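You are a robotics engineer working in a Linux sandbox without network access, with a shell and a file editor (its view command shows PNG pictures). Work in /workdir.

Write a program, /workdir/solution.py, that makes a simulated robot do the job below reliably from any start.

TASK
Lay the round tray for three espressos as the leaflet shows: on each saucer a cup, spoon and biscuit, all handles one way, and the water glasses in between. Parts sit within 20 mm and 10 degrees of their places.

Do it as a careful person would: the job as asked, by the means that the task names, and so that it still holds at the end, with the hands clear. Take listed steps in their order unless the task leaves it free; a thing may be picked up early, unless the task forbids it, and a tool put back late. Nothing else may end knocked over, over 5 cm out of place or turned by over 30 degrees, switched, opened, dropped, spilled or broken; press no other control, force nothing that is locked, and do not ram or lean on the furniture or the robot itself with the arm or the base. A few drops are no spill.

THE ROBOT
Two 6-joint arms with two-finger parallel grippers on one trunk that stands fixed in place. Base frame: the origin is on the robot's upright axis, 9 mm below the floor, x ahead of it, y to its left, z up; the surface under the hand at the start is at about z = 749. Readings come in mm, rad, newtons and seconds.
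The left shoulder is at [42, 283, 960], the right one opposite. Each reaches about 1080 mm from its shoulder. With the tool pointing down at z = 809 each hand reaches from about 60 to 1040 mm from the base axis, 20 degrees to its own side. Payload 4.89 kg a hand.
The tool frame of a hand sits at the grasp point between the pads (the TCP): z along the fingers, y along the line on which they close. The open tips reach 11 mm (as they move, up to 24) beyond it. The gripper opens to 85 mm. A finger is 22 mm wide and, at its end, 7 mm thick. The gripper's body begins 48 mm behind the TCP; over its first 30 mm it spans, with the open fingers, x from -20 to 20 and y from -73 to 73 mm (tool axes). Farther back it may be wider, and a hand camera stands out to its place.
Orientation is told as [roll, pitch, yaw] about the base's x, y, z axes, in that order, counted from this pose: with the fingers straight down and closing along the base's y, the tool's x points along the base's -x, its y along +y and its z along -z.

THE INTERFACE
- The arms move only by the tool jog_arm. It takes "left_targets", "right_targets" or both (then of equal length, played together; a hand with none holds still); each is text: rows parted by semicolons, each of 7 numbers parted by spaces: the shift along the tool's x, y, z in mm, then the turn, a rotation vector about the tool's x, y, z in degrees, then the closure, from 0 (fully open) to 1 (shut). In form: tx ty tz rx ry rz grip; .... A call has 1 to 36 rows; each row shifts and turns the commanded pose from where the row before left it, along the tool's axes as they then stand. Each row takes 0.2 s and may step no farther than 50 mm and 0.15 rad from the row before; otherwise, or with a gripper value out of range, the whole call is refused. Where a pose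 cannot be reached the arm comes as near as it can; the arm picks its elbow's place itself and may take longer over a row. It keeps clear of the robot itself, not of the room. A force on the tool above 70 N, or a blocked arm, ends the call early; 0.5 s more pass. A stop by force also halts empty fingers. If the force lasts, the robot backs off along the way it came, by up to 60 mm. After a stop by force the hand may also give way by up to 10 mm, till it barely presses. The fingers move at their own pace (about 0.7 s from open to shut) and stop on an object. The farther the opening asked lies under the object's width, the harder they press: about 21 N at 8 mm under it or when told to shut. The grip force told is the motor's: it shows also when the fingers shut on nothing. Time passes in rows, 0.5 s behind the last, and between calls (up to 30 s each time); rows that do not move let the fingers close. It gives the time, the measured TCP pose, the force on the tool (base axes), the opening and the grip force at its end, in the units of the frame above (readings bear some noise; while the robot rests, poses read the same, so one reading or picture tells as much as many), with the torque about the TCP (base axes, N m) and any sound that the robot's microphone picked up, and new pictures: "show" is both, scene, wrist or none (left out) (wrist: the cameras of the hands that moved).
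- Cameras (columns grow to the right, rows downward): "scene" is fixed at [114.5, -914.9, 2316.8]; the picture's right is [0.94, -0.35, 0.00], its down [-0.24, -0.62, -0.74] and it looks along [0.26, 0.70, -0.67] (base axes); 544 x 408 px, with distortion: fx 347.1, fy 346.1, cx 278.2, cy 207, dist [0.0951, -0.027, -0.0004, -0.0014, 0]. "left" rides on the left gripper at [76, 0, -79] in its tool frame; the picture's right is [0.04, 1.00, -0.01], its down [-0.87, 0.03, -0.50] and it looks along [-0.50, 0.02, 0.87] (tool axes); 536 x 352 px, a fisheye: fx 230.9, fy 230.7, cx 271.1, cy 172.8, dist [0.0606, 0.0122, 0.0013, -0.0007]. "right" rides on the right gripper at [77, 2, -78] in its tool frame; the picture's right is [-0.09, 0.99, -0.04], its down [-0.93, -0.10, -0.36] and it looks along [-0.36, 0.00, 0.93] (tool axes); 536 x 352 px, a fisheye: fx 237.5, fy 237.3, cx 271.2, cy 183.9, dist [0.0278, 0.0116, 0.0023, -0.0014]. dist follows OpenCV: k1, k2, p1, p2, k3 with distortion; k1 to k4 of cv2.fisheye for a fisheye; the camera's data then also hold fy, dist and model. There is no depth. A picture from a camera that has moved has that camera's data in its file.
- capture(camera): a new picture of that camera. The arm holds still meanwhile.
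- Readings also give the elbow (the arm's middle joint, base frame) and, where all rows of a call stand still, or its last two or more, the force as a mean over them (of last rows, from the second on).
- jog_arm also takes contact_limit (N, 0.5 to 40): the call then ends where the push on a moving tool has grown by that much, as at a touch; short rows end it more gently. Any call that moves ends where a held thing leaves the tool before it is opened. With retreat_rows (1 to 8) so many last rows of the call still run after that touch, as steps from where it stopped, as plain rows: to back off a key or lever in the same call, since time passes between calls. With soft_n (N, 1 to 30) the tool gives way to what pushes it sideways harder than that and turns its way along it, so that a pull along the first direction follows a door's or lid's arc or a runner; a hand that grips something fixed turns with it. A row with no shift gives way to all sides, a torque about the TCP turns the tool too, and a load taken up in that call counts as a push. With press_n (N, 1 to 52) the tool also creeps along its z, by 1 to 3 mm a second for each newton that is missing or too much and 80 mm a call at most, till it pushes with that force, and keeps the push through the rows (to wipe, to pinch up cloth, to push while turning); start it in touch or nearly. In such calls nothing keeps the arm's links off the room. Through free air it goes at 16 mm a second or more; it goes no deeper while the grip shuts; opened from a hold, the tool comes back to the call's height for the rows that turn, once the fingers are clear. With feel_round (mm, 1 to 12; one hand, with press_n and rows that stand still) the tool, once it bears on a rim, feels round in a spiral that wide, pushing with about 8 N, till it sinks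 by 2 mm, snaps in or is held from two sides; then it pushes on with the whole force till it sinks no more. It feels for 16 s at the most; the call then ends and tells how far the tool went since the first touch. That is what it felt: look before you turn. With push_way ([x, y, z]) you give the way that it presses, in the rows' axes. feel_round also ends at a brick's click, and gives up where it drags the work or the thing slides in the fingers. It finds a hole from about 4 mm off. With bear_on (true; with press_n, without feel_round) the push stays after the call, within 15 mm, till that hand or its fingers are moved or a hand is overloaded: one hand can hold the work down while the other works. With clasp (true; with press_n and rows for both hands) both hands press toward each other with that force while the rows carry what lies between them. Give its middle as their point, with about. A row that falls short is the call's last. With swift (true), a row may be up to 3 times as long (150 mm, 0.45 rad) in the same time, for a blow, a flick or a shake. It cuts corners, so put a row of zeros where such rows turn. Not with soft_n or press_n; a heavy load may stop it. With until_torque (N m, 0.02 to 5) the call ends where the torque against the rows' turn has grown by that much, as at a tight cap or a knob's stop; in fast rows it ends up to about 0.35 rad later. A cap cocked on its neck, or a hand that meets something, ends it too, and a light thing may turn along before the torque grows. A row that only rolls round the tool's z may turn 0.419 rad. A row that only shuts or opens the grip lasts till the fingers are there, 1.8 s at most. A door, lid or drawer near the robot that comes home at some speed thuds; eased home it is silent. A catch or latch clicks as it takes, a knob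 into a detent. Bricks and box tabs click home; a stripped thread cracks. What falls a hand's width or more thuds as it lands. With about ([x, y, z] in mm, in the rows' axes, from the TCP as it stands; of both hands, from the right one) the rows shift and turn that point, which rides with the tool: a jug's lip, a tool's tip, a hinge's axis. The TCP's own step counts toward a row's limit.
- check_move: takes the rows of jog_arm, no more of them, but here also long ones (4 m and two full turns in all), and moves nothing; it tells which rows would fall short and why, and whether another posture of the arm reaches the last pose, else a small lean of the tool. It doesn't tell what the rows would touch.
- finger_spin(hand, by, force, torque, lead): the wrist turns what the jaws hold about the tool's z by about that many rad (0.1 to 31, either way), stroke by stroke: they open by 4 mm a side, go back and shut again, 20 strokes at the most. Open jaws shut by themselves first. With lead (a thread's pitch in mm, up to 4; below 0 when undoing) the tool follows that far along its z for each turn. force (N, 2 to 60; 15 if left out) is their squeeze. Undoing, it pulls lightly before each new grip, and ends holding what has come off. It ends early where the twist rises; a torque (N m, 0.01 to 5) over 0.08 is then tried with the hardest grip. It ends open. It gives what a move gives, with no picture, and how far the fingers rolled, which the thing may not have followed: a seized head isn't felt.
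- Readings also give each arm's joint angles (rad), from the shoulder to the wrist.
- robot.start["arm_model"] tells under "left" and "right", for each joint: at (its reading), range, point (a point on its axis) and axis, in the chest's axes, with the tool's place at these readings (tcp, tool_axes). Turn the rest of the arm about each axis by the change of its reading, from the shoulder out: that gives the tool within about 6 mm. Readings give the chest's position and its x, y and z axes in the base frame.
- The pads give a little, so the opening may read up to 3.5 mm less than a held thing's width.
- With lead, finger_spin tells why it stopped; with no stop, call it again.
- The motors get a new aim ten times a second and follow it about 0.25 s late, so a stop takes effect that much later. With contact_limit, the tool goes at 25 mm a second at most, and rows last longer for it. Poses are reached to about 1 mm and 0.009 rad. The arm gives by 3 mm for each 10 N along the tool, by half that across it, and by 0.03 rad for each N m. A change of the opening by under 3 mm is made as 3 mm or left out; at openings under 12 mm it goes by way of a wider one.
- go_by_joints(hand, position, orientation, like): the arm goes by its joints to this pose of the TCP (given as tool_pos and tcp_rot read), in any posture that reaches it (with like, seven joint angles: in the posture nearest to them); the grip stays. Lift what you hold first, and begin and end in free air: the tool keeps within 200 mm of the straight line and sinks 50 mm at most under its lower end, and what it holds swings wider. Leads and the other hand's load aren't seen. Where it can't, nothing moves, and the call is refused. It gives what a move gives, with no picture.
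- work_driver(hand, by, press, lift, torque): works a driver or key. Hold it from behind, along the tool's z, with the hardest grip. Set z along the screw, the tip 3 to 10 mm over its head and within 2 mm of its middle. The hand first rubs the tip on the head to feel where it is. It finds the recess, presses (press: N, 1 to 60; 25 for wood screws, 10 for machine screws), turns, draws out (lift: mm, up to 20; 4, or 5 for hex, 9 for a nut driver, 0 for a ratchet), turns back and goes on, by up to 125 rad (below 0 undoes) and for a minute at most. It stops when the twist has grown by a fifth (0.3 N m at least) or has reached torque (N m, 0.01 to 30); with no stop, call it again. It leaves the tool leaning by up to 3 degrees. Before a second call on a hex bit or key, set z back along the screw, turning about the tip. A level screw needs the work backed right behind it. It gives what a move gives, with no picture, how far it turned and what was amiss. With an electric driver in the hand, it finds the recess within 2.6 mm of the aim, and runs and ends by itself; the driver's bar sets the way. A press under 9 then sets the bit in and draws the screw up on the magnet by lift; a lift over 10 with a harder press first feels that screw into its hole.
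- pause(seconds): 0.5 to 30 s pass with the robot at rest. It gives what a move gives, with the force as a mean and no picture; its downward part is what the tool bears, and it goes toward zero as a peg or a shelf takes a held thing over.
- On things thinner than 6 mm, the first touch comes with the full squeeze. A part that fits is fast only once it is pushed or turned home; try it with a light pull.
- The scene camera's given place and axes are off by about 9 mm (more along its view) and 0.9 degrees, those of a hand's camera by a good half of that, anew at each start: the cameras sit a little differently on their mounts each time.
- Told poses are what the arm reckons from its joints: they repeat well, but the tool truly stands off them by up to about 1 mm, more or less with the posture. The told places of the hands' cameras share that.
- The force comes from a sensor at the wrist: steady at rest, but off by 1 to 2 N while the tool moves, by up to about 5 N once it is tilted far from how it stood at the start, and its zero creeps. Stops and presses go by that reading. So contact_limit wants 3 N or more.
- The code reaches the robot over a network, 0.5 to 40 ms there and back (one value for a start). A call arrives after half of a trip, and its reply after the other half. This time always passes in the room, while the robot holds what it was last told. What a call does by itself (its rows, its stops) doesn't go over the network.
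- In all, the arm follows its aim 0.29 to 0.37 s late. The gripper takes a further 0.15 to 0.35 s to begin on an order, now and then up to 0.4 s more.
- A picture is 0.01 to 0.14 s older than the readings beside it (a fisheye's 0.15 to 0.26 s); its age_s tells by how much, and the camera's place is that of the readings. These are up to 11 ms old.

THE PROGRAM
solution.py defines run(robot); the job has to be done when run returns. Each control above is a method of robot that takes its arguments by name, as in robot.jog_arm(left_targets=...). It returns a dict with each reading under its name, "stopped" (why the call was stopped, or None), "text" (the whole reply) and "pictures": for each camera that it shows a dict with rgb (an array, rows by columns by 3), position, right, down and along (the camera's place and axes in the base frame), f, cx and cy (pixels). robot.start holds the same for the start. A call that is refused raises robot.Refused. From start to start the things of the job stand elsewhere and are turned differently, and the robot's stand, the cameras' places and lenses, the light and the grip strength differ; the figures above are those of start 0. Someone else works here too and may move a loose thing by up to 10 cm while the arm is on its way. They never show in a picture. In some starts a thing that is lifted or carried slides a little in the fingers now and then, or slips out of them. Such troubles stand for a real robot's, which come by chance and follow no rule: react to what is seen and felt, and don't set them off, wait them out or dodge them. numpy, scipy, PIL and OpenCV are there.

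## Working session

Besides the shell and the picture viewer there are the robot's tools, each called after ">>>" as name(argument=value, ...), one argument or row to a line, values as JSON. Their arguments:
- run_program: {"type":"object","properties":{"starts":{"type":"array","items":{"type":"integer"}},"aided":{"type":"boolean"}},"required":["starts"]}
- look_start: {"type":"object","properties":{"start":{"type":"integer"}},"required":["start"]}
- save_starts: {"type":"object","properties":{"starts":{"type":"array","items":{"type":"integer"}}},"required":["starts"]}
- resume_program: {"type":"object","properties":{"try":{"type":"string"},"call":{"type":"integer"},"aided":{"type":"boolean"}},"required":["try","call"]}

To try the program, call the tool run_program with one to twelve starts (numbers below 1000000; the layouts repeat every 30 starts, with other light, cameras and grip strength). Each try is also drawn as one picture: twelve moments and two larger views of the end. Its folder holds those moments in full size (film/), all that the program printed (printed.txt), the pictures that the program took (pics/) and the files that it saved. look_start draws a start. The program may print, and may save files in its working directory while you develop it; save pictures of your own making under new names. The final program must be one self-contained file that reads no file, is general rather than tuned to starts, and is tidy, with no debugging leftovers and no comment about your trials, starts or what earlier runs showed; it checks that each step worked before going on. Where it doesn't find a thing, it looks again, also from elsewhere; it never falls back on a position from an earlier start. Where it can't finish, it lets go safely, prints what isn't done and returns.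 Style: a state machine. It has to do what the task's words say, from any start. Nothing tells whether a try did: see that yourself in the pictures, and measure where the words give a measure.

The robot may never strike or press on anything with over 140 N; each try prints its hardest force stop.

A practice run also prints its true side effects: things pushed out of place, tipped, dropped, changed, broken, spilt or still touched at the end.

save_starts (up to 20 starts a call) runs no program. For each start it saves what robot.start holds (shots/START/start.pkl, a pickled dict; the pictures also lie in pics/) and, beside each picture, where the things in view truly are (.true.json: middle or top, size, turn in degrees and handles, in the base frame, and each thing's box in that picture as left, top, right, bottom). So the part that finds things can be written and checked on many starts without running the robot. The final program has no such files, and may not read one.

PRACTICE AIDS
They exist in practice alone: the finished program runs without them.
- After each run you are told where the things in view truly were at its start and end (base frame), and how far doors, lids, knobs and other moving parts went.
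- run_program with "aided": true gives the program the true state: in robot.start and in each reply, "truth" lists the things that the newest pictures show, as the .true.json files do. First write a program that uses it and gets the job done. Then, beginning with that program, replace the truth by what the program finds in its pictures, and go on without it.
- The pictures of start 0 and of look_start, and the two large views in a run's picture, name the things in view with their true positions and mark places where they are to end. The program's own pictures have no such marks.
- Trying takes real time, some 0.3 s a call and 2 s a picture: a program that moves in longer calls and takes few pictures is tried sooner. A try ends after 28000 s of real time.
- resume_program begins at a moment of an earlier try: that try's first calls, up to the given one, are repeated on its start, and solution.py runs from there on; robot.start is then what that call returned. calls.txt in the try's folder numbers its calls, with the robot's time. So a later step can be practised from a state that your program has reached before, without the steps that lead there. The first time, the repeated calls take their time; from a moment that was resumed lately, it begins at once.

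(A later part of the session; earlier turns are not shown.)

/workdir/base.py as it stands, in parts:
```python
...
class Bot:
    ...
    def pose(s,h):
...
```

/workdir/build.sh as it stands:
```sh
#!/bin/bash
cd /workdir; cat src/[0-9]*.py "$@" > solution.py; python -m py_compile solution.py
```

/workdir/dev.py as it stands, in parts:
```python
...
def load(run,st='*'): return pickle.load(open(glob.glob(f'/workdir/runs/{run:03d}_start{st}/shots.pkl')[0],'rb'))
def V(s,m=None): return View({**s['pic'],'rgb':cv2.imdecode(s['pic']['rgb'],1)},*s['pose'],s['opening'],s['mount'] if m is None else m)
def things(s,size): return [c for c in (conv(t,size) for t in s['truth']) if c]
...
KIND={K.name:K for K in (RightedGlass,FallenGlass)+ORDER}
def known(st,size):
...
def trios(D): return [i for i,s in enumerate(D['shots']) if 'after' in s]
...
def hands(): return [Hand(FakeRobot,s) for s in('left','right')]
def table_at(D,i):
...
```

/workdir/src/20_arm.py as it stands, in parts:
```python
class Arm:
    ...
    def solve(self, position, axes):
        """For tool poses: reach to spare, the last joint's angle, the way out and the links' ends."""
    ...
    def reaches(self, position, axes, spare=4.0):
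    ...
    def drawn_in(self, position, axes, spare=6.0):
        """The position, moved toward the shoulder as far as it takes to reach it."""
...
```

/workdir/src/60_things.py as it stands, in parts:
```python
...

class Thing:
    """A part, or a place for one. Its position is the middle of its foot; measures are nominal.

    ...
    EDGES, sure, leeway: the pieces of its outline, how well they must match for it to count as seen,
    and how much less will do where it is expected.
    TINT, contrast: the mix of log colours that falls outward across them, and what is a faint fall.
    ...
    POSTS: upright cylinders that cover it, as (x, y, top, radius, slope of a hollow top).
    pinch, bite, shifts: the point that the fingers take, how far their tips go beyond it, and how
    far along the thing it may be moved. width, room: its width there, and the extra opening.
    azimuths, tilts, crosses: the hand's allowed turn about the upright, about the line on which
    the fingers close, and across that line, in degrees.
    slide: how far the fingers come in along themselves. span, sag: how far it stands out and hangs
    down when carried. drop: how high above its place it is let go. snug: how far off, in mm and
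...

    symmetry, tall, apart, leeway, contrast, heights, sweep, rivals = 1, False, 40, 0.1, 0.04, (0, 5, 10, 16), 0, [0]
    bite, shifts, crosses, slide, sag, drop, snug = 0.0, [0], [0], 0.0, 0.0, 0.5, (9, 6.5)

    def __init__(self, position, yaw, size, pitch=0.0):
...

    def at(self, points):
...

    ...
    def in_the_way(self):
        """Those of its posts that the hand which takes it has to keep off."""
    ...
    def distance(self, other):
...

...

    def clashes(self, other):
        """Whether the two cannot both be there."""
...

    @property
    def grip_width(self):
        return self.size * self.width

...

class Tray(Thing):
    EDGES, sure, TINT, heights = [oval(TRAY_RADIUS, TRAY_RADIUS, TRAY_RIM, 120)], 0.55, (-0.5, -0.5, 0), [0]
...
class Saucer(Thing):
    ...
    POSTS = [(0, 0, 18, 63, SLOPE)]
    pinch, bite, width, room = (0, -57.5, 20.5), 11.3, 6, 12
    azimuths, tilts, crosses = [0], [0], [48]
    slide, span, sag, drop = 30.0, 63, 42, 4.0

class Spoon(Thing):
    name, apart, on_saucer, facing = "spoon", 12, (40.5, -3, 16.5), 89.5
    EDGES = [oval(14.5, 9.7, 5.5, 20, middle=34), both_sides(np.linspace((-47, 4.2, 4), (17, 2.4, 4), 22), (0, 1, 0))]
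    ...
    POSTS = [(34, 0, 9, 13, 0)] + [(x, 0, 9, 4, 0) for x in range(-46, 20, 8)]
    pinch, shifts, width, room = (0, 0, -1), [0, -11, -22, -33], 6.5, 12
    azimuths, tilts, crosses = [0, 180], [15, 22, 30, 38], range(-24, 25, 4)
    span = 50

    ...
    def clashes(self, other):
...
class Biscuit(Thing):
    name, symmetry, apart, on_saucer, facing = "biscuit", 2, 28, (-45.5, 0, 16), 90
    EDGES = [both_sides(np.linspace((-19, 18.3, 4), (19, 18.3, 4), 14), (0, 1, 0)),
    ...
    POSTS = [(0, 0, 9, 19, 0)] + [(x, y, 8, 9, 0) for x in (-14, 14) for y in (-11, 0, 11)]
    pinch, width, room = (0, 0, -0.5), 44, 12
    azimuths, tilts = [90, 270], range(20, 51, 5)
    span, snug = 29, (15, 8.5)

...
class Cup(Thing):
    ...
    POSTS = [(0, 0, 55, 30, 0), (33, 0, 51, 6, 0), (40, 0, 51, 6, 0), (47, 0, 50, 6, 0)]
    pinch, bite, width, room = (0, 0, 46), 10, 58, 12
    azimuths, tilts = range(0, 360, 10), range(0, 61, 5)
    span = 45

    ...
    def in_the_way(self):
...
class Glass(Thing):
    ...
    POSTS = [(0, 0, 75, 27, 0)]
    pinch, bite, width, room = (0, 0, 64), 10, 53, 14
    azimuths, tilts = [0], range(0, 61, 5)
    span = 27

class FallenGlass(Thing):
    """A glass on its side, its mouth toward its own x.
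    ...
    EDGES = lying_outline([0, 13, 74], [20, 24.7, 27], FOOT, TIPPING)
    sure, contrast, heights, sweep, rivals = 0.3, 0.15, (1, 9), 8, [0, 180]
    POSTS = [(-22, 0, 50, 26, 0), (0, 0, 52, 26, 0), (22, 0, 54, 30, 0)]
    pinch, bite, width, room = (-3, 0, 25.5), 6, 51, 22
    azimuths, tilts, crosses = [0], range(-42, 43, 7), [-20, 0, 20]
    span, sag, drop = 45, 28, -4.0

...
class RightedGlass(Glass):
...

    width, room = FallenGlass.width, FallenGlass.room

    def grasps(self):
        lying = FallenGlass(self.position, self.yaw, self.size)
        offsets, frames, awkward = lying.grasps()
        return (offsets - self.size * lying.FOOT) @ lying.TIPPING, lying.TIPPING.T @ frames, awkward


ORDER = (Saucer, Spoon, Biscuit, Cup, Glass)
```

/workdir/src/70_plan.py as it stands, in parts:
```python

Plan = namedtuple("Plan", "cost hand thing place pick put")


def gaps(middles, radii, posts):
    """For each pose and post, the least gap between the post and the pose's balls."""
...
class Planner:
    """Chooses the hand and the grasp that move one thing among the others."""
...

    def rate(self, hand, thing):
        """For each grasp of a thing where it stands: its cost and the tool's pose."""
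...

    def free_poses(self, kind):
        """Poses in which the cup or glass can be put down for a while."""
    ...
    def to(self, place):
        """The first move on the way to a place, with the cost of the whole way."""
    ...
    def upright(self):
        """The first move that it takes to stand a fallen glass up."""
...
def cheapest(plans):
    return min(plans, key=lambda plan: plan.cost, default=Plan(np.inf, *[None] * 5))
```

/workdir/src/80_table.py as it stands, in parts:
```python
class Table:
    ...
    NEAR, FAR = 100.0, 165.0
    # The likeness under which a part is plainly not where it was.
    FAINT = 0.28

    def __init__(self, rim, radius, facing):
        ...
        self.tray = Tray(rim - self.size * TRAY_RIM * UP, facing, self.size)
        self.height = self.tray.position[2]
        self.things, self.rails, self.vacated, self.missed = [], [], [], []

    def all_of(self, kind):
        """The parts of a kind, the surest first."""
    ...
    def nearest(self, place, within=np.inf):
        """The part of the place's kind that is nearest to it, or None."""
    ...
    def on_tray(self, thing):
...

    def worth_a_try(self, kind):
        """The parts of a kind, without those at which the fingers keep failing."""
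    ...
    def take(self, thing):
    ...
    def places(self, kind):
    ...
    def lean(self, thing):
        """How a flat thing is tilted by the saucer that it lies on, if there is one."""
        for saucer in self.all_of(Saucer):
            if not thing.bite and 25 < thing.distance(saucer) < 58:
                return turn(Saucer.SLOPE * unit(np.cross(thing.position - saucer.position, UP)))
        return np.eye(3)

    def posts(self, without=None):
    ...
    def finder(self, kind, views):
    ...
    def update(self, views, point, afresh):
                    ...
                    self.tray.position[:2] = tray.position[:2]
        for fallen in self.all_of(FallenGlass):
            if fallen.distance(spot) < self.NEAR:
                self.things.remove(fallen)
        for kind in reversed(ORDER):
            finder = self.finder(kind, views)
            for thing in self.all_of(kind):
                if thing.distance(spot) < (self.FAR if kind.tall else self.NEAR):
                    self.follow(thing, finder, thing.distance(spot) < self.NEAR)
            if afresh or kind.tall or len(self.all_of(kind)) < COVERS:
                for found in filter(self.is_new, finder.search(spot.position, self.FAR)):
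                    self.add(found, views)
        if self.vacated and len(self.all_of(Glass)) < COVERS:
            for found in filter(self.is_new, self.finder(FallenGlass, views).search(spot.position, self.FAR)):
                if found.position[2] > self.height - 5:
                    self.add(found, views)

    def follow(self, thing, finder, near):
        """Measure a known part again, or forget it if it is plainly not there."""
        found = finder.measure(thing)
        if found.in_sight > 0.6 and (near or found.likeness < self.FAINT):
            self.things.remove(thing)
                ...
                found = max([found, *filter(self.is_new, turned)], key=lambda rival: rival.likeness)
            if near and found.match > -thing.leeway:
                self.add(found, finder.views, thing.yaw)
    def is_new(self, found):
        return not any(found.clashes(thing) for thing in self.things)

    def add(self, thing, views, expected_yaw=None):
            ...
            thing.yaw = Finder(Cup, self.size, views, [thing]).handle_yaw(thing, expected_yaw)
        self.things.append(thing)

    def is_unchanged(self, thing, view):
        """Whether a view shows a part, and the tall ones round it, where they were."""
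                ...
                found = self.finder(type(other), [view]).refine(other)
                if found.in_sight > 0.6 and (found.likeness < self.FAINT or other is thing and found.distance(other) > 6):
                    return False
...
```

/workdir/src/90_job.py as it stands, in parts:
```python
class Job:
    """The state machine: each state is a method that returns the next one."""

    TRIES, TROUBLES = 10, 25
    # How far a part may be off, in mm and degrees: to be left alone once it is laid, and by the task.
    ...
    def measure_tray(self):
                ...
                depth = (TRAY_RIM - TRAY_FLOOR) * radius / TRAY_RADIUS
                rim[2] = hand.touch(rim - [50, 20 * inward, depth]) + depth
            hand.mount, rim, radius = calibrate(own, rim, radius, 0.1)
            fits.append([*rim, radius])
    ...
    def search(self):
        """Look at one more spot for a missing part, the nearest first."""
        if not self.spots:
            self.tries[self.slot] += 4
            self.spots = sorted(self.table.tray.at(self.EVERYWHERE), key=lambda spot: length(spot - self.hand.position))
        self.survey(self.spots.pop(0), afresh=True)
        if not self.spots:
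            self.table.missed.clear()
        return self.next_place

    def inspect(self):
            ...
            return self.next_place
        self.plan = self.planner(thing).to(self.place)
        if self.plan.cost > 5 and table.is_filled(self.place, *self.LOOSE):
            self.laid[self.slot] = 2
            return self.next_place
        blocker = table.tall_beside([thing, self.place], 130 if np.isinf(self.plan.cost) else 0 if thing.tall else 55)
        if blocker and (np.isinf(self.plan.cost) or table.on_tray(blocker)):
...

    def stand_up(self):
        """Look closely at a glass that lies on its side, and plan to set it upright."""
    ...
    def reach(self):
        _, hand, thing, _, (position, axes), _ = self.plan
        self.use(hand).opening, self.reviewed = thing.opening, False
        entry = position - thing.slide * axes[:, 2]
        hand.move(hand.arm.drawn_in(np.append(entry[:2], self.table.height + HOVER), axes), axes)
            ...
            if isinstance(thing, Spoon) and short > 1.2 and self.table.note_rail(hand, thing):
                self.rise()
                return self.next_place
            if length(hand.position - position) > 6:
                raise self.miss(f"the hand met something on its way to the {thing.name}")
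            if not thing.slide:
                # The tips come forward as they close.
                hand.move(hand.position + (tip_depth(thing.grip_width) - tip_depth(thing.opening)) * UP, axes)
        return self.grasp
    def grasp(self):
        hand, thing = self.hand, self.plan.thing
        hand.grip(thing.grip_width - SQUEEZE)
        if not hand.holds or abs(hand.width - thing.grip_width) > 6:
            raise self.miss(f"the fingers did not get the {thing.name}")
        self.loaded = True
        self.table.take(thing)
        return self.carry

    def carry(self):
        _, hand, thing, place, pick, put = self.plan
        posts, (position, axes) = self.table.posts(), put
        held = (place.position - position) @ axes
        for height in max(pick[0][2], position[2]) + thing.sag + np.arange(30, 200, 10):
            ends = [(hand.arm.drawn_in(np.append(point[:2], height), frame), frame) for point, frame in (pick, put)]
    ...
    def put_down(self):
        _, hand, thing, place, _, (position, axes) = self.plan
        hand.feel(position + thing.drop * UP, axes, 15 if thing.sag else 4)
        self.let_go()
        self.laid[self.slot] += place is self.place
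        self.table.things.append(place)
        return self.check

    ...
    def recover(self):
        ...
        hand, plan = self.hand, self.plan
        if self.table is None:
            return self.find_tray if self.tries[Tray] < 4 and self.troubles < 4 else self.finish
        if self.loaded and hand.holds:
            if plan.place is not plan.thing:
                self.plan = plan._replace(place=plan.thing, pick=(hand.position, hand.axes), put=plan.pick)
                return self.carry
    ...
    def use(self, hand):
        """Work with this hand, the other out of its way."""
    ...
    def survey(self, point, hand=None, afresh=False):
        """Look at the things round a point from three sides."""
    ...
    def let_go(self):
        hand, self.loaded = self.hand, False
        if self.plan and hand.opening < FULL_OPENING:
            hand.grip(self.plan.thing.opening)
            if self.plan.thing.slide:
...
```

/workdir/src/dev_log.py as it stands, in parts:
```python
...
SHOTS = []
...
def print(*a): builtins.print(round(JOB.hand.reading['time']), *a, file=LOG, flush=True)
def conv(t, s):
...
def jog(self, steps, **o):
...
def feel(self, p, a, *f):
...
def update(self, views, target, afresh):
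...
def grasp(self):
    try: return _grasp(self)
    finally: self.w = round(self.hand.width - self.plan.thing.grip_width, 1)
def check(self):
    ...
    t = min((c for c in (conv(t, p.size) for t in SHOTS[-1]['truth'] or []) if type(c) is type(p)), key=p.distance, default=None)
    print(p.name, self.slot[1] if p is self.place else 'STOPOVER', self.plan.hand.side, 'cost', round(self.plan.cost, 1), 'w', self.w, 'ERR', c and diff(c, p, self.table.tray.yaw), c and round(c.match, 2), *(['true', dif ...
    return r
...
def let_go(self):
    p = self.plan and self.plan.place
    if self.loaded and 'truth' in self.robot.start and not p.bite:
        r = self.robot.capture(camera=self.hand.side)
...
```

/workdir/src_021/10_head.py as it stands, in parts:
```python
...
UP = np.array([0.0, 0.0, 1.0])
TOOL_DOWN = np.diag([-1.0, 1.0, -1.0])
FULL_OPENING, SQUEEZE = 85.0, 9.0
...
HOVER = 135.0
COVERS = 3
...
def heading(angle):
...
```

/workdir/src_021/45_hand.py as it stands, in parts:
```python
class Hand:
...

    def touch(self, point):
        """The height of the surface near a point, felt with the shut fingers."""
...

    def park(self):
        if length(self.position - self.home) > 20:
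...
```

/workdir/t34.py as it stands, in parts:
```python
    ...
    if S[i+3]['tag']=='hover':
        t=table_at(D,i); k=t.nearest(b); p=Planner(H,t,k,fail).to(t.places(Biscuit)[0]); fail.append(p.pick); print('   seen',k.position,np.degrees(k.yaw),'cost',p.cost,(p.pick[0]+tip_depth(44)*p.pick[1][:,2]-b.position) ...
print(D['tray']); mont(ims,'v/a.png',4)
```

```bash
cd /workdir && rm -rf src_024 && cp -r src src_024 && python - <<'E'
from sub import sub
p='src/60_things.py'; s=open(p).read()
a=s.index('    @property\n    def grip_width'); b=s.index('class Tray(')
s=s[:a]+'''    def grasps(self, hold):
        """The tool's positions and axes for one of its holds, in its own frame."""
        pinches = self.size * (hold.pinches + self.pitch * hold.pinches[:, :1] * UP)
        return pinches + hold.to_tips - tip_depth(self.size * hold.width) * hold.axes[:, :, 2], hold.axes


'''+s[b:]
open(p,'w').write(s)
sub(p,('class Thing:\n','''class Hold:
    """A family of grasps of a thing, in its own frame and at its nominal size.

    pinch, bite, shifts: the point that the fingers take, how far their tips go beyond it, and how
    far sideways it may be moved. width, room: the thing's width there, and the extra opening.
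    azimuths, tilts, crosses: the hand's turn about the upright, about the line on which the fingers
    close, and across that line, in degrees. cost: how much less it is liked than others.
    """

    def __init__(self, pinch, width, tilts, azimuths=(0,), crosses=(0,), shifts=(0,), bite=0, room=12, cost=0):
        self.width, self.room = width, room
        *angles, shift = combinations(azimuths, tilts, crosses, [0, 180], shifts)
        azimuth, tilt, cross, flip = np.radians(angles)
        turns = Rotation.from_euler("ZXY", np.column_stack([azimuth, cross, -tilt])).as_matrix()
        self.axes = turns @ yawed(flip) @ TOOL_DOWN
        self.pinches = pinch + np.outer(shift, heading(azimuth[0]))
        self.costs = cost + tilt ** 2 + 4 * (cross - cross.mean()) ** 2 + 0.01 * np.abs(shift)
        if bite:
            self.to_tips = bite * self.axes[:, :, 2]
        else:
            # A flat thing is taken by the lower corner of the tips.
            self.to_tips = heading(azimuth) * (7 * np.tanh(3 * tilt))[:, None] + np.outer(11 * np.sin(tilt), UP)


class Thing:
'''),
('''    pinch, bite, shifts: the point that the fingers take, how far their tips go beyond it, and how
    far along the thing it may be moved. width, room: its width there, and the extra opening.
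    azimuths, tilts, crosses: the hand's allowed turn about the upright, about the line on which
    the fingers close, and across that line, in degrees.
    slide: how far''','''    HOLDS: the ways to take it.
    slide: how far'''),
('''    symmetry, tall, apart, leeway, contrast, heights, sweep, rivals = 1, False, 40, 0.1, 0.04, (0, 5, 10, 16), 0, [0]
    bite, shifts, crosses, slide, sag, drop, snug = 0.0, [0], [0], 0.0, 0.0, 0.5, (9, 6.5)
''','''    symmetry, tall, flat, apart = 1, False, False, 40
    leeway, contrast, heights, sweep, rivals = 0.1, 0.04, (0, 5, 10, 16), 0, [0]
    slide, sag, drop, snug = 0.0, 0.0, 0.5, (9, 6.5)
'''),
('''    pinch, bite, width, room = (0, -57.5, 20.5), 11.3, 6, 12
    azimuths, tilts, crosses = [0], [0], [48]
''','''    HOLDS = [Hold((0, -57.5, 20.5), 6, tilts=[0], crosses=[48], bite=11.3)]
'''),
('''name, apart, on_saucer, facing = "spoon", 12, (40.5, -3, 16.5), 89.5''','''name, flat, apart, on_saucer, facing = "spoon", True, 12, (40.5, -3, 16.5), 88'''),
('''    pinch, shifts, width, room = (0, 0, -1), [0, -11, -22, -33], 6.5, 12
    azimuths, tilts, crosses = [0, 180], [15, 22, 30, 38], range(-24, 25, 4)
''','''    HOLDS = [Hold((0, 0, -1), 6.5, [15, 22, 30, 38], [0, 180], crosses=range(-24, 25, 4), shifts=[0, -11, -22, -33])]
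'''),
('''name, symmetry, apart, on_saucer, facing = "biscuit", 2, 28,''','''name, flat, symmetry, apart, on_saucer, facing = "biscuit", True, 2, 28,'''),
('''    pinch, width, room = (0, 0, -0.5), 44, 12
    azimuths, tilts = [90, 270], range(20, 51, 5)
''','''    HOLDS = [Hold((0, 0, -0.5), 44, range(20, 51, 5), [90, 270]),
             Hold((0, 0, -0.5), 44, [20, 30], [90, 270], shifts=[-10, -5, 5, 10], room=8, cost=1),
             Hold((0, 0, 0), 36.6, [0, 10, 20, 30], [0, 180], [-8, 0, 8], range(-10, 11, 5), room=9, cost=0.5)]
'''),
('''    pinch, bite, width, room = (0, 0, 46), 10, 58, 12
    azimuths, tilts = range(0, 360, 10), range(0, 61, 5)
''','''    HOLDS = [Hold((0, 0, 46), 58, range(0, 61, 5), range(0, 360, 10), bite=10)]
'''),
('''    pinch, bite, width, room = (0, 0, 64), 10, 53, 14
    azimuths, tilts = [0], range(0, 61, 5)
''','''    HOLDS = [Hold((0, 0, 64), 53, range(0, 61, 5), bite=10, room=14)]
'''),
('''    pinch, bite, width, room = (-3, 0, 25.5), 6, 51, 22
    azimuths, tilts, crosses = [0], range(-42, 43, 7), [-20, 0, 20]
''','''    HOLDS = [Hold((-3, 0, 25.5), 51, range(-42, 43, 7), crosses=[-20, 0, 20], bite=6, room=22)]
'''),
('''    width, room = FallenGlass.width, FallenGlass.room

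    def grasps(self):
        lying = FallenGlass(self.position, self.yaw, self.size)
        offsets, frames, awkward = lying.grasps()
        return (offsets - self.size * lying.FOOT) @ lying.TIPPING, lying.TIPPING.T @ frames, awkward
''','''    def grasps(self, hold):
        positions, axes = super().grasps(hold)
        return (positions - self.size * FallenGlass.FOOT) @ FallenGlass.TIPPING, FallenGlass.TIPPING.T @ axes
'''),
("0.3, 0.15, (1, 9), 8","0.28, 0.15, (1, 9), 8"))
p='src/70_plan.py'; s=open(p).read()
a=s.index('    def rate('); b=s.index('    def free_poses')
s=s[:a]+'''    def rate(self, hand, hold, thing):
        """For each grasp of a hold, on a thing where it stands: its cost and the tool's pose."""
        offsets, frames = thing.grasps(hold)
        turns = self.table.lean(thing) @ yawed(thing.yaw + np.arange(thing.symmetry) * 2 * np.pi / thing.symmetry)
        positions, axes = thing.position + offsets @ turns.transpose(0, 2, 1), turns[:, None] @ frames
        slack, roll, out, _ = hand.arm.solve(positions, axes)
        cost = (hold.costs + 0.3 * np.maximum(1 - slack / 30, 0) ** 2 + 0.004 * roll ** 2
                + 1.5 * np.maximum(-dot(axes[..., 2], out), 0) ** 2)
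        for position, frame in self.failed:
            cost += 0.6 * ((length(positions - position) < 8) & (np.abs(axes[..., 1] @ frame[:, 1]) > 0.9)
                           & (axes[..., 2] @ frame[:, 2] > 0.98))
        able = hand.arm.reaches(positions, axes) & hand.arm.reaches(positions + 30 * UP, axes)
        cost[~able] = np.inf
        if able.any():
            posts, width = np.concatenate([self.posts, thing.in_the_way()]), thing.size * hold.width
            stages = [(thing.slide, width + hold.room), (0, width + hold.room if thing.slide else width)]
            gap = np.min([gaps(*hand.bulk((positions - back * axes[..., 2])[able], axes[able], opening), posts)
                          for back, opening in stages], 0)
            gap[:, posts[:, 2] > self.table.height + 45] -= 3
            if thing.flat:
                # The tips stay above the wide things that it lies on.
                under = (posts[:, 3] > 50) & (length(posts[:, :2] - thing.position[:2]) < posts[:, 3])
                rise = np.clip(0.3 - gap[:, under].min(1), 0, 9)
                gap[:, under] += rise[:, None]
                positions[able] += np.outer(rise, UP)
                cost[able] += 0.15 * rise
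            tight = np.maximum(1 - gap / 10, 0) ** 2 + np.maximum(-gap, 0)
            cost[able] += np.where(gap.min(1) > -2, tight.sum(1), np.inf)
        best = cost.argmin(0), np.arange(len(offsets))
        return cost[best], positions[best], axes[best]

    def rating(self, *case):
        if case not in self.rated:
            self.rated[case] = self.rate(*case)
        return self.rated[case]

    def direct(self, thing, place):
        """The best way from one pose to another in a single grasp; it costs infinity if there is none."""
        plan = Plan(np.inf, thing, place)
        for hand, hold in product(self.hands, self.table.holds_for(thing)):
            pick_cost, *picks = self.rating(hand, hold, thing)
            if np.isfinite(pick_cost).any():
                put_cost, *puts = self.rating(hand, hold, place)
                cost, width = pick_cost + put_cost, thing.size * hold.width
                if cost.min() < plan.cost:
                    pick, put = ([part[cost.argmin()] for part in poses] for poses in (picks, puts))
                    plan = Plan(cost.min(), thing, place, hand, pick, put, width, width + hold.room)
        return plan

'''+s[b:]
open(p,'w').write(s)
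sub(p,('"cost hand thing place pick put")','"cost thing place hand pick put width opening", defaults=[None] * 7)'),("Plan(np.inf, *[None] * 5)","Plan(np.inf)"))
sub('src/10_head.py',("namedtuple\n","namedtuple\nfrom itertools import product\n"))
p='src/80_table.py'; s=open(p).read()
a=s.index('        for fallen in self.all_of(FallenGlass)'); b=s.index('    def follow')
s=s[:a]+'''        for kind in reversed(ORDER):
            self.track(self.finder(kind, views), spot, afresh or kind.tall or len(self.all_of(kind)) < COVERS)
        glass_lost = self.vacated and len(self.all_of(Glass)) < COVERS
        if glass_lost or self.all_of(FallenGlass):
            self.track(self.finder(FallenGlass, views), spot, glass_lost)

    def track(self, finder, spot, search):
        """Follow the known parts of one kind round a spot; with search, look for more."""
        for thing in self.all_of(finder.kind):
            if thing.distance(spot) < (self.FAR if thing.tall else self.NEAR):
                self.follow(thing, finder, thing.distance(spot) < self.NEAR)
        if search:
            for found in filter(self.is_new, finder.search(spot.position, self.FAR)):
                self.add(found, finder.views)

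'''+s[b:]
open(p,'w').write(s)
sub(p,("if not thing.bite and 25","if thing.flat and 25"),
("(near or found.likeness < self.FAINT)","(near or found.likeness < thing.faint)"),
("found.likeness < self.FAINT or other","found.likeness < other.faint or other"),
("""    # The likeness under which a part is plainly not where it was.
    FAINT = 0.28
""",""),
("if near and found.match > -thing.leeway:","if near and found.match > -thing.leeway and self.is_new(found):"),
('''        return not any(found.clashes(thing) for thing in self.things)
''','''        """Whether something that was found can be there, beside what is known."""
        sunk = isinstance(found, FallenGlass) and found.position[2] < self.height - 5
        return not sunk and not any(map(found.clashes, self.things))
'''),
('''        self.things.append(thing)

    def is_unchanged''','''        if self.on_floor(thing):
            thing.position[2] = self.floor
        self.things.append(thing)

    def is_unchanged'''),
("        self.height = self.tray.position[2]\n","        self.height = self.tray.position[2]\n        self.floor = self.height + self.size * TRAY_FLOOR\n"),
('''    def worth_a_try''','''    def saucer_under(self, thing):
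        """The saucer that a flat thing lies on, or None."""
        return next((saucer for saucer in self.all_of(Saucer) if thing.flat and thing.distance(saucer) < 58), None)

    def on_floor(self, thing):
        """Whether a flat thing lies on the tray's bare floor."""
        return thing.flat and self.on_tray(thing) and thing.position[2] < self.floor + 7 and not self.saucer_under(thing)

    def holds_for(self, thing):
        """The rails on the boards leave room for the first hold only."""
        return thing.HOLDS if self.on_tray(thing) or any(map(thing.clashes, self.missed)) else thing.HOLDS[:1]

    def worth_a_try'''),
('''        for saucer in self.all_of(Saucer):
            if thing.flat and 25 < thing.distance(saucer) < 58:
                return turn(Saucer.SLOPE * unit(np.cross(thing.position - saucer.position, UP)))
        return np.eye(3)
''','''        saucer = self.saucer_under(thing)
        if saucer and thing.distance(saucer) > 25:
            return turn(Saucer.SLOPE * unit(np.cross(thing.position - saucer.position, UP)))
        return np.eye(3)

    def way_out(self, thing):
        """The shortest level shift that brings a thing on the tray's floor out from under the saucers' rims."""
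        shifts = level_grid(np.zeros(3), 20, 20, 2).reshape(-1, 3)
        outlines, cost = thing.at(np.vstack(thing.EDGES)[:, :3]) + shifts[:, None], length(shifts)
        for saucer in self.all_of(Saucer):
            cost += 5 * np.maximum(self.size * Saucer.span + 2 - length((outlines - saucer.position)[..., :2]).min(1), 0)
        return shifts[cost.argmin()]
'''))
sub('src/60_things.py',("    leeway, contrast, heights, sweep, rivals = 0.1, 0.04,","    leeway, faint, contrast, heights, sweep, rivals = 0.1, 0.28, 0.04,"),
("sure, contrast, heights, sweep, rivals = 0.28, 0.15,","sure, leeway, faint, contrast, heights, sweep, rivals = 0.28, 0.04, 0.15, 0.15,"),
("and how much less will do where it is expected.","and how much less will do where it is expected. faint: the match under which it is plainly gone."))
sub('src/90_job.py',
("""        _, hand, thing, _, (position, axes), _ = self.plan
        self.use(hand).opening, self.reviewed = thing.opening, False
""","""        plan = self.plan
        hand, thing, (position, axes) = self.use(plan.hand), plan.thing, plan.pick
        hand.opening, self.reviewed = plan.opening, False
"""),
("tip_depth(thing.grip_width) - tip_depth(thing.opening)","tip_depth(plan.width) - tip_depth(plan.opening)"),
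("""        hand.grip(thing.grip_width - SQUEEZE)
        if not hand.holds or abs(hand.width - thing.grip_width) > 6:""","""        hand.grip(self.plan.width - SQUEEZE)
        if not hand.holds or abs(hand.width - self.plan.width) > 6:"""),
("""        self.table.take(thing)
""","""        self.table.take(thing)
        if self.table.on_floor(thing):
            hand.feel(hand.position + self.table.way_out(thing) + UP, hand.axes)
"""),
("""        _, hand, thing, place, pick, put = self.plan
        posts, (position, axes) = self.table.posts(), put
        held = (place.position - position) @ axes
""","""        hand, thing, put = self.hand, self.plan.thing, self.plan.put
        posts, pick, (position, axes) = self.table.posts(), (hand.position, hand.axes), put
        held = (self.plan.place.position - position) @ axes
"""),
("""        _, hand, thing, place, _, (position, axes) = self.plan
        hand.feel(position""","""        thing, place, (position, axes) = self.plan.thing, self.plan.place, self.plan.put
        self.hand.feel(position"""),
("""        self.laid[self.slot] += place is self.place
""","""        self.laid[self.slot] += place is self.place
        self.tries[self.slot] -= isinstance(thing, FallenGlass)
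"""),
("place=plan.thing, pick=(hand.position, hand.axes), put=plan.pick","place=plan.thing, put=plan.pick"),
("hand.grip(self.plan.thing.opening)","hand.grip(self.plan.opening)"))
sub('src/dev_log.py',("self.plan.thing.grip_width","self.plan.width"),("'w', self.w,","'w', self.w, *['CROSS'][:30 < self.plan.width < 40],"))
E
sed -i 's/        self.tries\[self.slot\] -= isinstance(thing, FallenGlass)\n//' src/90_job.py
cat > src/dev_tip.py <<'E'


rng = np.random.default_rng(int(time.time() * 1000) % 100000)
_carry = Job.carry; N = Counter()
Job.TROUBLES = 99
def carry(self):
    hand, thing, t = self.hand, self.plan.thing, self.table
    N[type(thing)] += 1
    if type(thing) is Cup: return None
    if thing.flat: print('   GOT cost', round(self.plan.cost, 1), 'w', round(self.plan.width), self.w); self.tries[self.slot] = 0; t.missed.clear(); self.failed_grasps.clear()
    if thing.flat and N[type(thing)] % 4:
        hand.move(hand.arm.drawn_in(np.append(hand.position[:2], t.height + 110), hand.axes), hand.axes, 0.4)
        a = yawed(rng.uniform(-.7, .7)) @ self.plan.put[1]
        if not hand.arm.reaches(t.tray.position + 80 * UP, a): a = self.plan.put[1]
        p = t.tray.at(150 * np.sqrt(rng.random()) * heading(rng.uniform(0, 7)))
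        for h in (110, 85): hand.move(hand.arm.drawn_in(p + h * UP, a), a, 0.7, True)
        if not hand.holds: print('   LOST IT')
        hand.grip(self.plan.opening); raise Trouble('LET FALL ' + thing.name)
    return _carry(self)
Job.carry = carry
_reach = Job.reach
def reach(self):
    k, t = self.plan.thing, self.table
    if k.flat and t.on_tray(k):
        c = min((c for s in SHOTS[-3:] for c in (conv(x, t.size) for x in s['truth']) if type(c) is type(k)), key=k.distance)
        print('   AT', len(SHOTS) - 3, 'r', round(k.distance(t.tray)), 's', round(min(map(k.distance, t.all_of(Saucer)))), 'z', round(c.position[2] - t.floor), 'dz', round(k.position[2] - c.position[2]), 'tilt', c.t['tilt'])
    return _reach(self)
Job.reach = reach
E
grep -n "tries\[self.slot\] -=" src/90_job.py; ./build.sh src/dev_log.py src/dev_tip.py; sed -i 's/tip_depth(44)/tip_depth(p.width)/; s/.cost.,p.cost,/p.width,p.cost,/' t34.py; python t34.py | grep seen
```

```text
195:        self.tries[self.slot] -= isinstance(thing, FallenGlass)Traceback (most recent call last):
  File "/workdir/t34.py", line 8, in <module>
    t=table_at(D,i); k=t.nearest(b); p=Planner(H,t,k,fail).to(t.places(Biscuit)[0]); fail.append(p.pick); print('   seen',k.position,np.degrees(k.yaw),p.width,p.cost,(p.pick[0]+tip_depth(p.width)*p.pick[1][:,2]-b.position)@yawed(b.yaw),57*p.pick[1][:,2]@yawed(b.yaw))
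  File "/workdir/dev.py", line 37, in table_at
    t.vacated=[k for k in known(S[first]['before'],t.size) if k.bite and not t.nearest(k,20)]
                                                              ^^^^^^
AttributeError: 'Saucer' object has no attribute 'bite'
```

```bash
cd /workdir && python - <<'E'
from sub import sub
sub('src/90_job.py',("        self.tries[self.slot] -= isinstance(thing, FallenGlass)\n",""),
("""            self.tries[self.slot] += 4
            self.spots = sorted""","""            self.spots = sorted"""),
("            self.table.missed.clear()\n","            self.tries[self.slot] += 5\n            self.table.missed.clear()\n"),("TRIES, TROUBLES = 10, 25","TRIES, TROUBLES = 14, 25"))
sub('dev.py',("k.bite and","not k.flat and"))
sub('src/dev_log.py',("not p.bite","p.flat"))
E
./build.sh src/dev_log.py src/dev_tip.py; sed -i 's/k=t.nearest(b);/k=t.nearest(b); k.position[2]=t.floor;/; s/p.width,p.cost,/p.width,p.cost,t.way_out(k),/' t34.py; python t34.py | grep seen
```

```text
Traceback (most recent call last):
  File "/workdir/t34.py", line 8, in <module>
    t=table_at(D,i); k=t.nearest(b); k.position[2]=t.floor; p=Planner(H,t,k,fail).to(t.places(Biscuit)[0]); fail.append(p.pick); print('   seen',k.position,np.degrees(k.yaw),p.width,p.cost,t.way_out(k),(p.pick[0]+tip_depth(p.width)*p.pick[1][:,2]-b.position)@yawed(b.yaw),57*p.pick[1][:,2]@yawed(b.yaw))
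                                                                                                                                                                                                           ~~~~~~^^^
TypeError: 'NoneType' object is not subscriptable
```

```bash
cd /workdir && cat > t36.py <<'E'
from dev import *
D=load(24,216); S=D['shots']; H=hands()
for i in (92,99,106):
    t=table_at(D,i); k=t.nearest(Biscuit([807,-249,0],0,1)); k.position[2]=t.floor; P=Planner(H,t,k,[]); pl=t.places(Biscuit)[0]
    print([(s.position) for s in t.all_of(Saucer)],t.floor,t.way_out(k))
    for h in k.HOLDS:
        t0=time.time(); a=P.rating(H[1],h,k)[0]; b=P.rating(H[1],h,pl)[0]; print(len(a),a.min(),np.isfinite(a).sum(),b.min(),np.isfinite(b).sum(),(a+b).min(),[round(float((a+P.rating(H[1],h,q)[0]).min()),1) for q in t.places(Biscuit)],round(time.time()-t0,1))
E
python t36.py
```

```text
[array([ 725.5, -238.4,  754.3]), array([ 883.7, -194.4,  753.9]), array([764.6, -81.5, 753.9])] 753.9180187864616 [ 4. -4.  0.]
28 inf 0 1.2126354749481427 28 inf [inf, inf, inf] 0.1
32 inf 0 2.0191829846741394 32 inf [inf, inf, inf] 0.1
240 inf 0 1.3626376338675341 240 inf [inf, inf, inf] 0.6
[array([ 885.4, -186.8,  753.9]), array([ 725.8, -237.8,  754.3]), array([764.6, -81.5, 753.9])] 753.9180187864616 [ 4. -2.  0.]
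28 8.498702672576954 4 1.2126649670381369 28 10.120419271856528 [10.1, 10.1, 10.2] 0.1
32 4.060059945322079 8 2.0192131281616605 32 6.290988403167369 [6.3, 6.3, 6.3] 0.1
240 inf 0 1.3617973575172386 240 inf [inf, inf, inf] 0.6
[array([ 725.4, -237.7,  753.9]), array([ 885.6, -184.5,  753.5]), array([764.6, -81.5, 753.9])] 753.9180187864616 [ 2. -2.  0.]
28 7.128238386278111 6 1.1541740319629556 28 8.691393032353261 [8.7, 8.7, 8.8] 0.1
32 6.0360700943101 12 1.9893718862120588 32 8.220491276017707 [8.2, 8.3, 8.3] 0.1
240 inf 0 1.2931917265734925 240 inf [inf, inf, inf] 0.6
```

```bash
cd /workdir && python - <<'E'
from sub import sub
s=open('src/45_hand.py').read()
a=s.index('    def touch('); b=s.index('    def park(')
s=s[:a]+'''    def touch(self, point, axes):
        """Bring the shut fingers down on the surface near a point; tells its height."""
        self.opening, spot = 0.0, point + tip_depth(0) * UP
        for height in (90, 30):
            self.move(self.arm.drawn_in(spot + height * UP, axes), axes)
        if self.feel(spot - 12 * UP, axes, 3) < 2:
            raise Trouble("the fingers felt nothing")
        return self.position[2] - tip_depth(0)

    def rise(self, height):
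        if self.position[2] < height - 15:
            self.move(self.arm.drawn_in(np.append(self.position[:2], height), self.axes), self.axes)

'''+s[b:]
open('src/45_hand.py','w').write(s)
sub('src/90_job.py',
("""                rim[2] = hand.touch(rim - [50, 20 * inward, depth]) + depth
""","""                rim[2] = hand.touch(rim - [50, 20 * inward, depth], TOOL_DOWN) + depth
                hand.rise(rim[2] + HOVER)
"""),
("""        if self.table is None:
            return self.find_tray""","""        if self.table is None:
            hand.rise(hand.home[2] - 100)
            return self.find_tray"""),
("""                self.rise()
                return self.next_place""","""                hand.rise(self.table.height + HOVER)
                return self.next_place"""),
("""        self.rise()

    def rise(self):
        hand, height = self.hand, self.table.height + HOVER
        if hand.position[2] < height - 15:
            hand.move(hand.arm.drawn_in(np.append(hand.position[:2], height), hand.axes), hand.axes)
""","""        hand.rise(self.table.height + HOVER)
"""),
("""        blocker = table.tall""","""        if self.plan.cost > 5 and table.on_floor(thing) and length(table.way_to_clearing(thing)) > 12:
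            return self.drag
        blocker = table.tall"""),
("""    def stand_up(self):""",'''    def drag(self):
        """With the finger tips on it, slide a fallen part to where there is room to take it."""
        hand, thing = self.hand, self.plan.thing
        way = self.table.way_to_clearing(thing)
        axes = yawed(wrap(np.arctan2(way[1], way[0]), np.pi)) @ TOOL_DOWN
        hand.touch(thing.position + 8 * UP, axes)
        hand.jog(hand.steps_to(hand.position + way, axes, 0.1, True), press_n=4)
        hand.rise(self.table.height + HOVER)
        self.survey(thing.position + way / 2)
        return self.next_place

    def stand_up(self):'''),
("if self.plan and hand.opening < FULL_OPENING:","if self.plan and self.plan.hand is hand and hand.opening < FULL_OPENING:"))
sub('src/80_table.py',("    def way_out(",'''    def way_to_clearing(self, thing):
        """The level shift from a thing to the nearest of the open spaces between the saucers."""
        ways = (self.tray.at(0.88 * self.GLASS_RING * heading(self.GLASS_BEARINGS)) - thing.position) * [1, 1, 0]
        return min(ways, key=length)

    def way_out('''))
open('src/dev_log.py','a').write('''_drag = Job.drag
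def drag(self):
    print('   DRAG', self.plan.thing.name, 'cost', round(self.plan.cost, 1), self.table.way_to_clearing(self.plan.thing)); return _drag(self)
Job.drag = drag
''')
E
./build.sh src/dev_log.py src/dev_tip.py; cat > lg2.sh <<'E'
#!/bin/bash
for f in runs/$1_start${2:-*}/log.txt; do echo "== $f"; grep -v " have \|SOUND\|slipped out\|STOP \| saucer [0-9]\| gone \| new " $f | sed -E 's/ERR.*true//; s/carry: LET FALL.*/FALL/; s/grasp: the fingers did not get.*/MISS/; s/; the commanded.*//; s/ +/ /g; s/\[ /[/g; s/([0-9]{2})\.[0-9]*/\1/g; s/^[0-9]+ //; s/SEEN WRONG/SW/' | tr '\n' ';' | cut -c1-${3:-5000}; echo; done
E
chmod +x lg2.sh
```

```text
(no output)
```

>>> run_program(
  starts=[216,209],
  aided=true,
)

```text
start 216: the program ran to its end; ended at 195 s after 91 calls; force stops 0; side effects: none; picture: runs/025_start216/film.png
truly, at the start (base frame, mm): round bar tray middle [791.0, -171.0, 762.0], turned -88.0 degrees; small saucer middle [763.0, 229.0, 767.0], turned -41.0 degrees; demitasse cup middle [914.0, -408.0, 786.0], turned -2.0 degrees; demitasse spoon middle [684.0, -463.0, 770.0], turned 77.0 degrees; wrapped ginger biscuit middle [688.0, -575.0, 773.0], turned 90.0 degrees; small water glass middle [830.0, -430.0, 797.0], turned 19.0 degrees; small saucer middle [844.0, 85.0, 767.0], turned -67.0 degrees; demitasse cup middle [915.0, -487.0, 786.0], turned -160.0 degrees; demitasse spoon middle [728.0, -448.0, 772.0], turned 90.0 degrees; wrapped ginger biscuit middle [742.0, -575.0, 773.0], turned 90.0 degrees; small water glass middle [815.0, -506.0, 797.0], turned -79.0 degrees; small saucer middle [955.0, 198.0, 767.0], turned 45.0 degrees; demitasse cup middle [935.0, -571.0, 786.0], turned 137.0 degrees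; demitasse spoon middle [761.0, -451.0, 772.0], turned 84.0 degrees; wrapped ginger biscuit middle [796.0, -575.0, 773.0], turned 90.0 degrees; small water glass middle [952.0, 89.0, 796.0], turned 131.0 degrees
truly, at the end (base frame, mm): round bar tray middle [791.0, -171.0, 762.0], turned -88.0 degrees; small saucer middle [882.0, -194.0, 763.0], turned -86.0 degrees; demitasse cup middle [914.0, -408.0, 786.0], turned -2.0 degrees; demitasse spoon middle [684.0, -463.0, 770.0], turned 77.0 degrees; wrapped ginger biscuit middle [688.0, -575.0, 773.0], turned 90.0 degrees; small water glass middle [830.0, -430.0, 797.0], turned 19.0 degrees; small saucer middle [844.0, 85.0, 767.0], turned -67.0 degrees; demitasse cup middle [915.0, -487.0, 786.0], turned -160.0 degrees; demitasse spoon middle [728.0, -448.0, 772.0], turned 90.0 degrees; wrapped ginger biscuit middle [742.0, -575.0, 773.0], turned 90.0 degrees; small water glass middle [815.0, -506.0, 797.0], turned -79.0 degrees; small saucer middle [955.0, 198.0, 767.0], turned 45.0 degrees; demitasse cup middle [935.0, -571.0, 786.0], turned 137.0 degrees; demitasse spoon middle [761.0, -451.0, 772.0], turned 84.0 degrees; wrapped ginger biscuit middle [796.0, -575.0, 773.0], turned 90.0 degrees; small water glass middle [952.0, 89.0, 796.0], turned 131.0 degrees

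start 209: the program ran to its end; ended at 190 s after 90 calls; force stops 0; side effects: none; picture: runs/025_start209/film.png
truly, at the start (base frame, mm): round bar tray middle [785.0, -89.0, 746.0], turned -105.0 degrees; small saucer middle [726.0, 321.0, 752.0], turned 8.0 degrees; demitasse cup middle [966.0, -353.0, 770.0], turned 49.0 degrees; demitasse spoon middle [706.0, -341.0, 756.0], turned 86.0 degrees; wrapped ginger biscuit middle [677.0, -463.0, 756.0], turned -106.0 degrees; small water glass middle [857.0, -333.0, 780.0], turned 124.0 degrees; small saucer middle [827.0, 211.0, 752.0], turned 103.0 degrees; demitasse cup middle [957.0, -454.0, 770.0], turned -67.0 degrees; demitasse spoon middle [744.0, -375.0, 753.0], turned 65.0 degrees; wrapped ginger biscuit middle [735.0, -477.0, 756.0], turned 79.0 degrees; small water glass middle [877.0, -404.0, 780.0], turned -75.0 degrees; small saucer middle [949.0, 306.0, 752.0], turned 24.0 degrees; demitasse cup middle [928.0, -545.0, 770.0], turned -129.0 degrees; demitasse spoon middle [797.0, -383.0, 754.0], turned 84.0 degrees; wrapped ginger biscuit middle [794.0, -490.0, 756.0], turned 77.0 degrees; small water glass middle [940.0, 177.0, 779.0], turned 144.0 degrees
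truly, at the end (base frame, mm): round bar tray middle [785.0, -89.0, 746.0], turned -105.0 degrees; small saucer middle [726.0, 321.0, 752.0], turned 8.0 degrees; demitasse cup middle [966.0, -353.0, 770.0], turned 49.0 degrees; demitasse spoon middle [706.0, -341.0, 756.0], turned 86.0 degrees; wrapped ginger biscuit middle [677.0, -463.0, 756.0], turned -106.0 degrees; small water glass middle [857.0, -333.0, 780.0], turned 124.0 degrees; small saucer middle [876.0, -102.0, 747.0], turned 88.0 degrees; demitasse cup middle [957.0, -454.0, 770.0], turned -67.0 degrees; demitasse spoon middle [744.0, -375.0, 753.0], turned 65.0 degrees; wrapped ginger biscuit middle [735.0, -477.0, 756.0], turned 79.0 degrees; small water glass middle [877.0, -404.0, 780.0], turned -75.0 degrees; small saucer middle [949.0, 306.0, 752.0], turned 24.0 degrees; demitasse cup middle [928.0, -545.0, 770.0], turned -129.0 degrees; demitasse spoon middle [797.0, -383.0, 754.0], turned 84.0 degrees; wrapped ginger biscuit middle [794.0, -490.0, 756.0], turned 77.0 degrees; small water glass middle [940.0, 177.0, 779.0], turned 144.0 degrees
```

```bash
cd /workdir; ./lg2.sh 025
```

```text
== runs/025_start209/log.txt
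touch pick 10;Traceback (most recent call last):; File "solution.py", line 1468, in run; JOB.run(); ~~~~~~~^^; File "solution.py", line 1114, in run; state = state(); File "solution.py", line 1453, in check; print(p.name, self.slot[1] if p is self.place else 'STOPOVER', self.plan.hand.side, 'cost', round(self.plan.cost, 1), 'w', self.w, *['CROSS'][:30 < self.plan.width < 40], '', diff(t, p, self.table.tray.yaw)] if t else [])); ~~~~~~~~~^^^^^^^^^^^^^^^^^^^^^^^^^^^^;;END cpu 37 heading -8.8;

== runs/025_start216/log.txt
touch pick 11;SW 22 cup 0.2 [-2. -1.2 0.1] 156;Traceback (most recent call last):; File "solution.py", line 1468, in run; JOB.run(); ~~~~~~~^^; File "solution.py", line 1114, in run; state = state(); File "solution.py", line 1453, in check; print(p.name, self.slot[1] if p is self.place else 'STOPOVER', self.plan.hand.side, 'cost', round(self.plan.cost, 1), 'w', self.w, *['CROSS'][:30 < self.plan.width < 40], '', diff(t, p, self.table.tray.yaw)] if t else [])); ~~~~~~~~~^^^^^^^^^^^^^^^^^^^^^^^^^^^^;;END cpu 35 heading -14;
```

```bash
cd /workdir && sed -i "s/\[:30 < self.plan.width < 40\]/[:int(30 < self.plan.width < 40)]/" src/dev_log.py && ./build.sh src/dev_log.py src/dev_tip.py && cat > t37.py <<'E'
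from dev import *
D=load(24,208); S=D['shots']; H=hands()
for i in trios(D):
    if i+3<len(S) and S[i+3]['tag']=='hover' and i%3==0:
        t=table_at(D,i); K=KIND[S[i+3]['kind']]; t.update([V(s) for s in S[i:i+3]],S[i]['target'],False); k=t.nearest(K(S[i+3]['target'],0,1)); P=Planner(H,t,k,[]); p=P.upright() if K is FallenGlass else P.to(t.places(K)[2]); print(k.name,round(p.cost,1),t.is_unchanged(k,V(S[i+3])),end='; ')
print(t.way_to_clearing(k))
E
python t37.py
```

```text
saucer 0.9 True; spoon 1.5 True; glass 0.0 True; cup 0.0 True; glass 0.0 True; fallen glass 0.3 True; glass 0.0 True; glass 0.0 True; [-138.8  235.9   -0. ]
```

>>> run_program(
  starts=[216,209],
  aided=true,
)

```text
start 216: the program ran to its end; ended at 6484 s after 3004 calls; force stops 0; side effects: trio cup is still touched; picture: runs/026_start216/film.png
truly, at the start (base frame, mm): round bar tray middle [791.0, -171.0, 762.0], turned -88.0 degrees; small saucer middle [763.0, 229.0, 767.0], turned -41.0 degrees; demitasse cup middle [914.0, -408.0, 786.0], turned -2.0 degrees; demitasse spoon middle [684.0, -463.0, 770.0], turned 77.0 degrees; wrapped ginger biscuit middle [688.0, -575.0, 773.0], turned 90.0 degrees; small water glass middle [830.0, -430.0, 797.0], turned 19.0 degrees; small saucer middle [844.0, 85.0, 767.0], turned -67.0 degrees; demitasse cup middle [915.0, -487.0, 786.0], turned -160.0 degrees; demitasse spoon middle [728.0, -448.0, 772.0], turned 90.0 degrees; wrapped ginger biscuit middle [742.0, -575.0, 773.0], turned 90.0 degrees; small water glass middle [815.0, -506.0, 797.0], turned -79.0 degrees; small saucer middle [955.0, 198.0, 767.0], turned 45.0 degrees; demitasse cup middle [935.0, -571.0, 786.0], turned 137.0 degrees; demitasse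 spoon middle [761.0, -451.0, 772.0], turned 84.0 degrees; wrapped ginger biscuit middle [796.0, -575.0, 773.0], turned 90.0 degrees; small water glass middle [952.0, 89.0, 796.0], turned 131.0 degrees
truly, at the end (base frame, mm): round bar tray middle [791.0, -170.0, 762.0], turned -87.0 degrees; small saucer middle [755.0, -90.0, 763.0], turned -63.0 degrees; demitasse cup middle [914.0, -408.0, 786.0], turned -2.0 degrees; demitasse spoon middle [935.0, -136.0, 757.0], turned 103.0 degrees; wrapped ginger biscuit middle [680.0, -223.0, 772.0], turned -106.0 degrees; small water glass middle [830.0, -430.0, 797.0], turned 19.0 degrees; small saucer middle [887.0, -200.0, 763.0], turned -94.0 degrees; demitasse cup middle [915.0, -487.0, 786.0], turned -160.0 degrees; demitasse spoon middle [684.0, -92.0, 759.0], turned 83.0 degrees; wrapped ginger biscuit middle [844.0, -187.0, 773.0], turned -105.0 degrees; small water glass middle [815.0, -506.0, 797.0], turned -79.0 degrees; small saucer middle [721.0, -235.0, 763.0], turned 47.0 degrees; demitasse cup middle [881.0, -560.0, 786.0], turned 135.0 degrees; demitasse spoon middle [814.0, -151.0, 757.0], turned 54.0 degrees; wrapped ginger biscuit middle [713.0, -78.0, 772.0], turned -105.0 degrees; small water glass middle [952.0, 89.0, 796.0], turned 131.0 degrees

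start 209: the program ran to its end; ended at 4436 s after 2214 calls; force stops 0; side effects: none; picture: runs/026_start209/film.png
truly, at the start (base frame, mm): round bar tray middle [785.0, -89.0, 746.0], turned -105.0 degrees; small saucer middle [726.0, 321.0, 752.0], turned 8.0 degrees; demitasse cup middle [966.0, -353.0, 770.0], turned 49.0 degrees; demitasse spoon middle [706.0, -341.0, 756.0], turned 86.0 degrees; wrapped ginger biscuit middle [677.0, -463.0, 756.0], turned -106.0 degrees; small water glass middle [857.0, -333.0, 780.0], turned 124.0 degrees; small saucer middle [827.0, 211.0, 752.0], turned 103.0 degrees; demitasse cup middle [957.0, -454.0, 770.0], turned -67.0 degrees; demitasse spoon middle [744.0, -375.0, 753.0], turned 65.0 degrees; wrapped ginger biscuit middle [735.0, -477.0, 756.0], turned 79.0 degrees; small water glass middle [877.0, -404.0, 780.0], turned -75.0 degrees; small saucer middle [949.0, 306.0, 752.0], turned 24.0 degrees; demitasse cup middle [928.0, -545.0, 770.0], turned -129.0 degrees; demitasse spoon middle [797.0, -383.0, 754.0], turned 84.0 degrees; wrapped ginger biscuit middle [794.0, -490.0, 756.0], turned 77.0 degrees; small water glass middle [940.0, 177.0, 779.0], turned 144.0 degrees
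truly, at the end (base frame, mm): round bar tray middle [786.0, -89.0, 746.0], turned -105.0 degrees; small saucer middle [878.0, -108.0, 747.0], turned -12.0 degrees; demitasse cup middle [966.0, -353.0, 770.0], turned 49.0 degrees; wrapped ginger biscuit middle [800.0, -71.0, 749.0], turned 62.0 degrees; small water glass middle [857.0, -333.0, 780.0], turned 124.0 degrees; small saucer middle [754.0, -4.0, 747.0], turned 103.0 degrees; demitasse cup middle [957.0, -454.0, 770.0], turned -67.0 degrees; demitasse spoon middle [890.0, -114.0, 757.0], turned 80.0 degrees; wrapped ginger biscuit middle [721.0, -142.0, 754.0], turned 68.0 degrees; small water glass middle [877.0, -404.0, 780.0], turned -75.0 degrees; small saucer middle [727.0, -160.0, 747.0], turned 31.0 degrees; demitasse cup middle [928.0, -545.0, 770.0], turned -129.0 degrees; demitasse spoon middle [920.0, -127.0, 758.0], turned 110.0 degrees; wrapped ginger biscuit middle [834.0, -102.0, 757.0], turned 81.0 degrees; small water glass middle [940.0, 177.0, 779.0], turned 144.0 degrees
```

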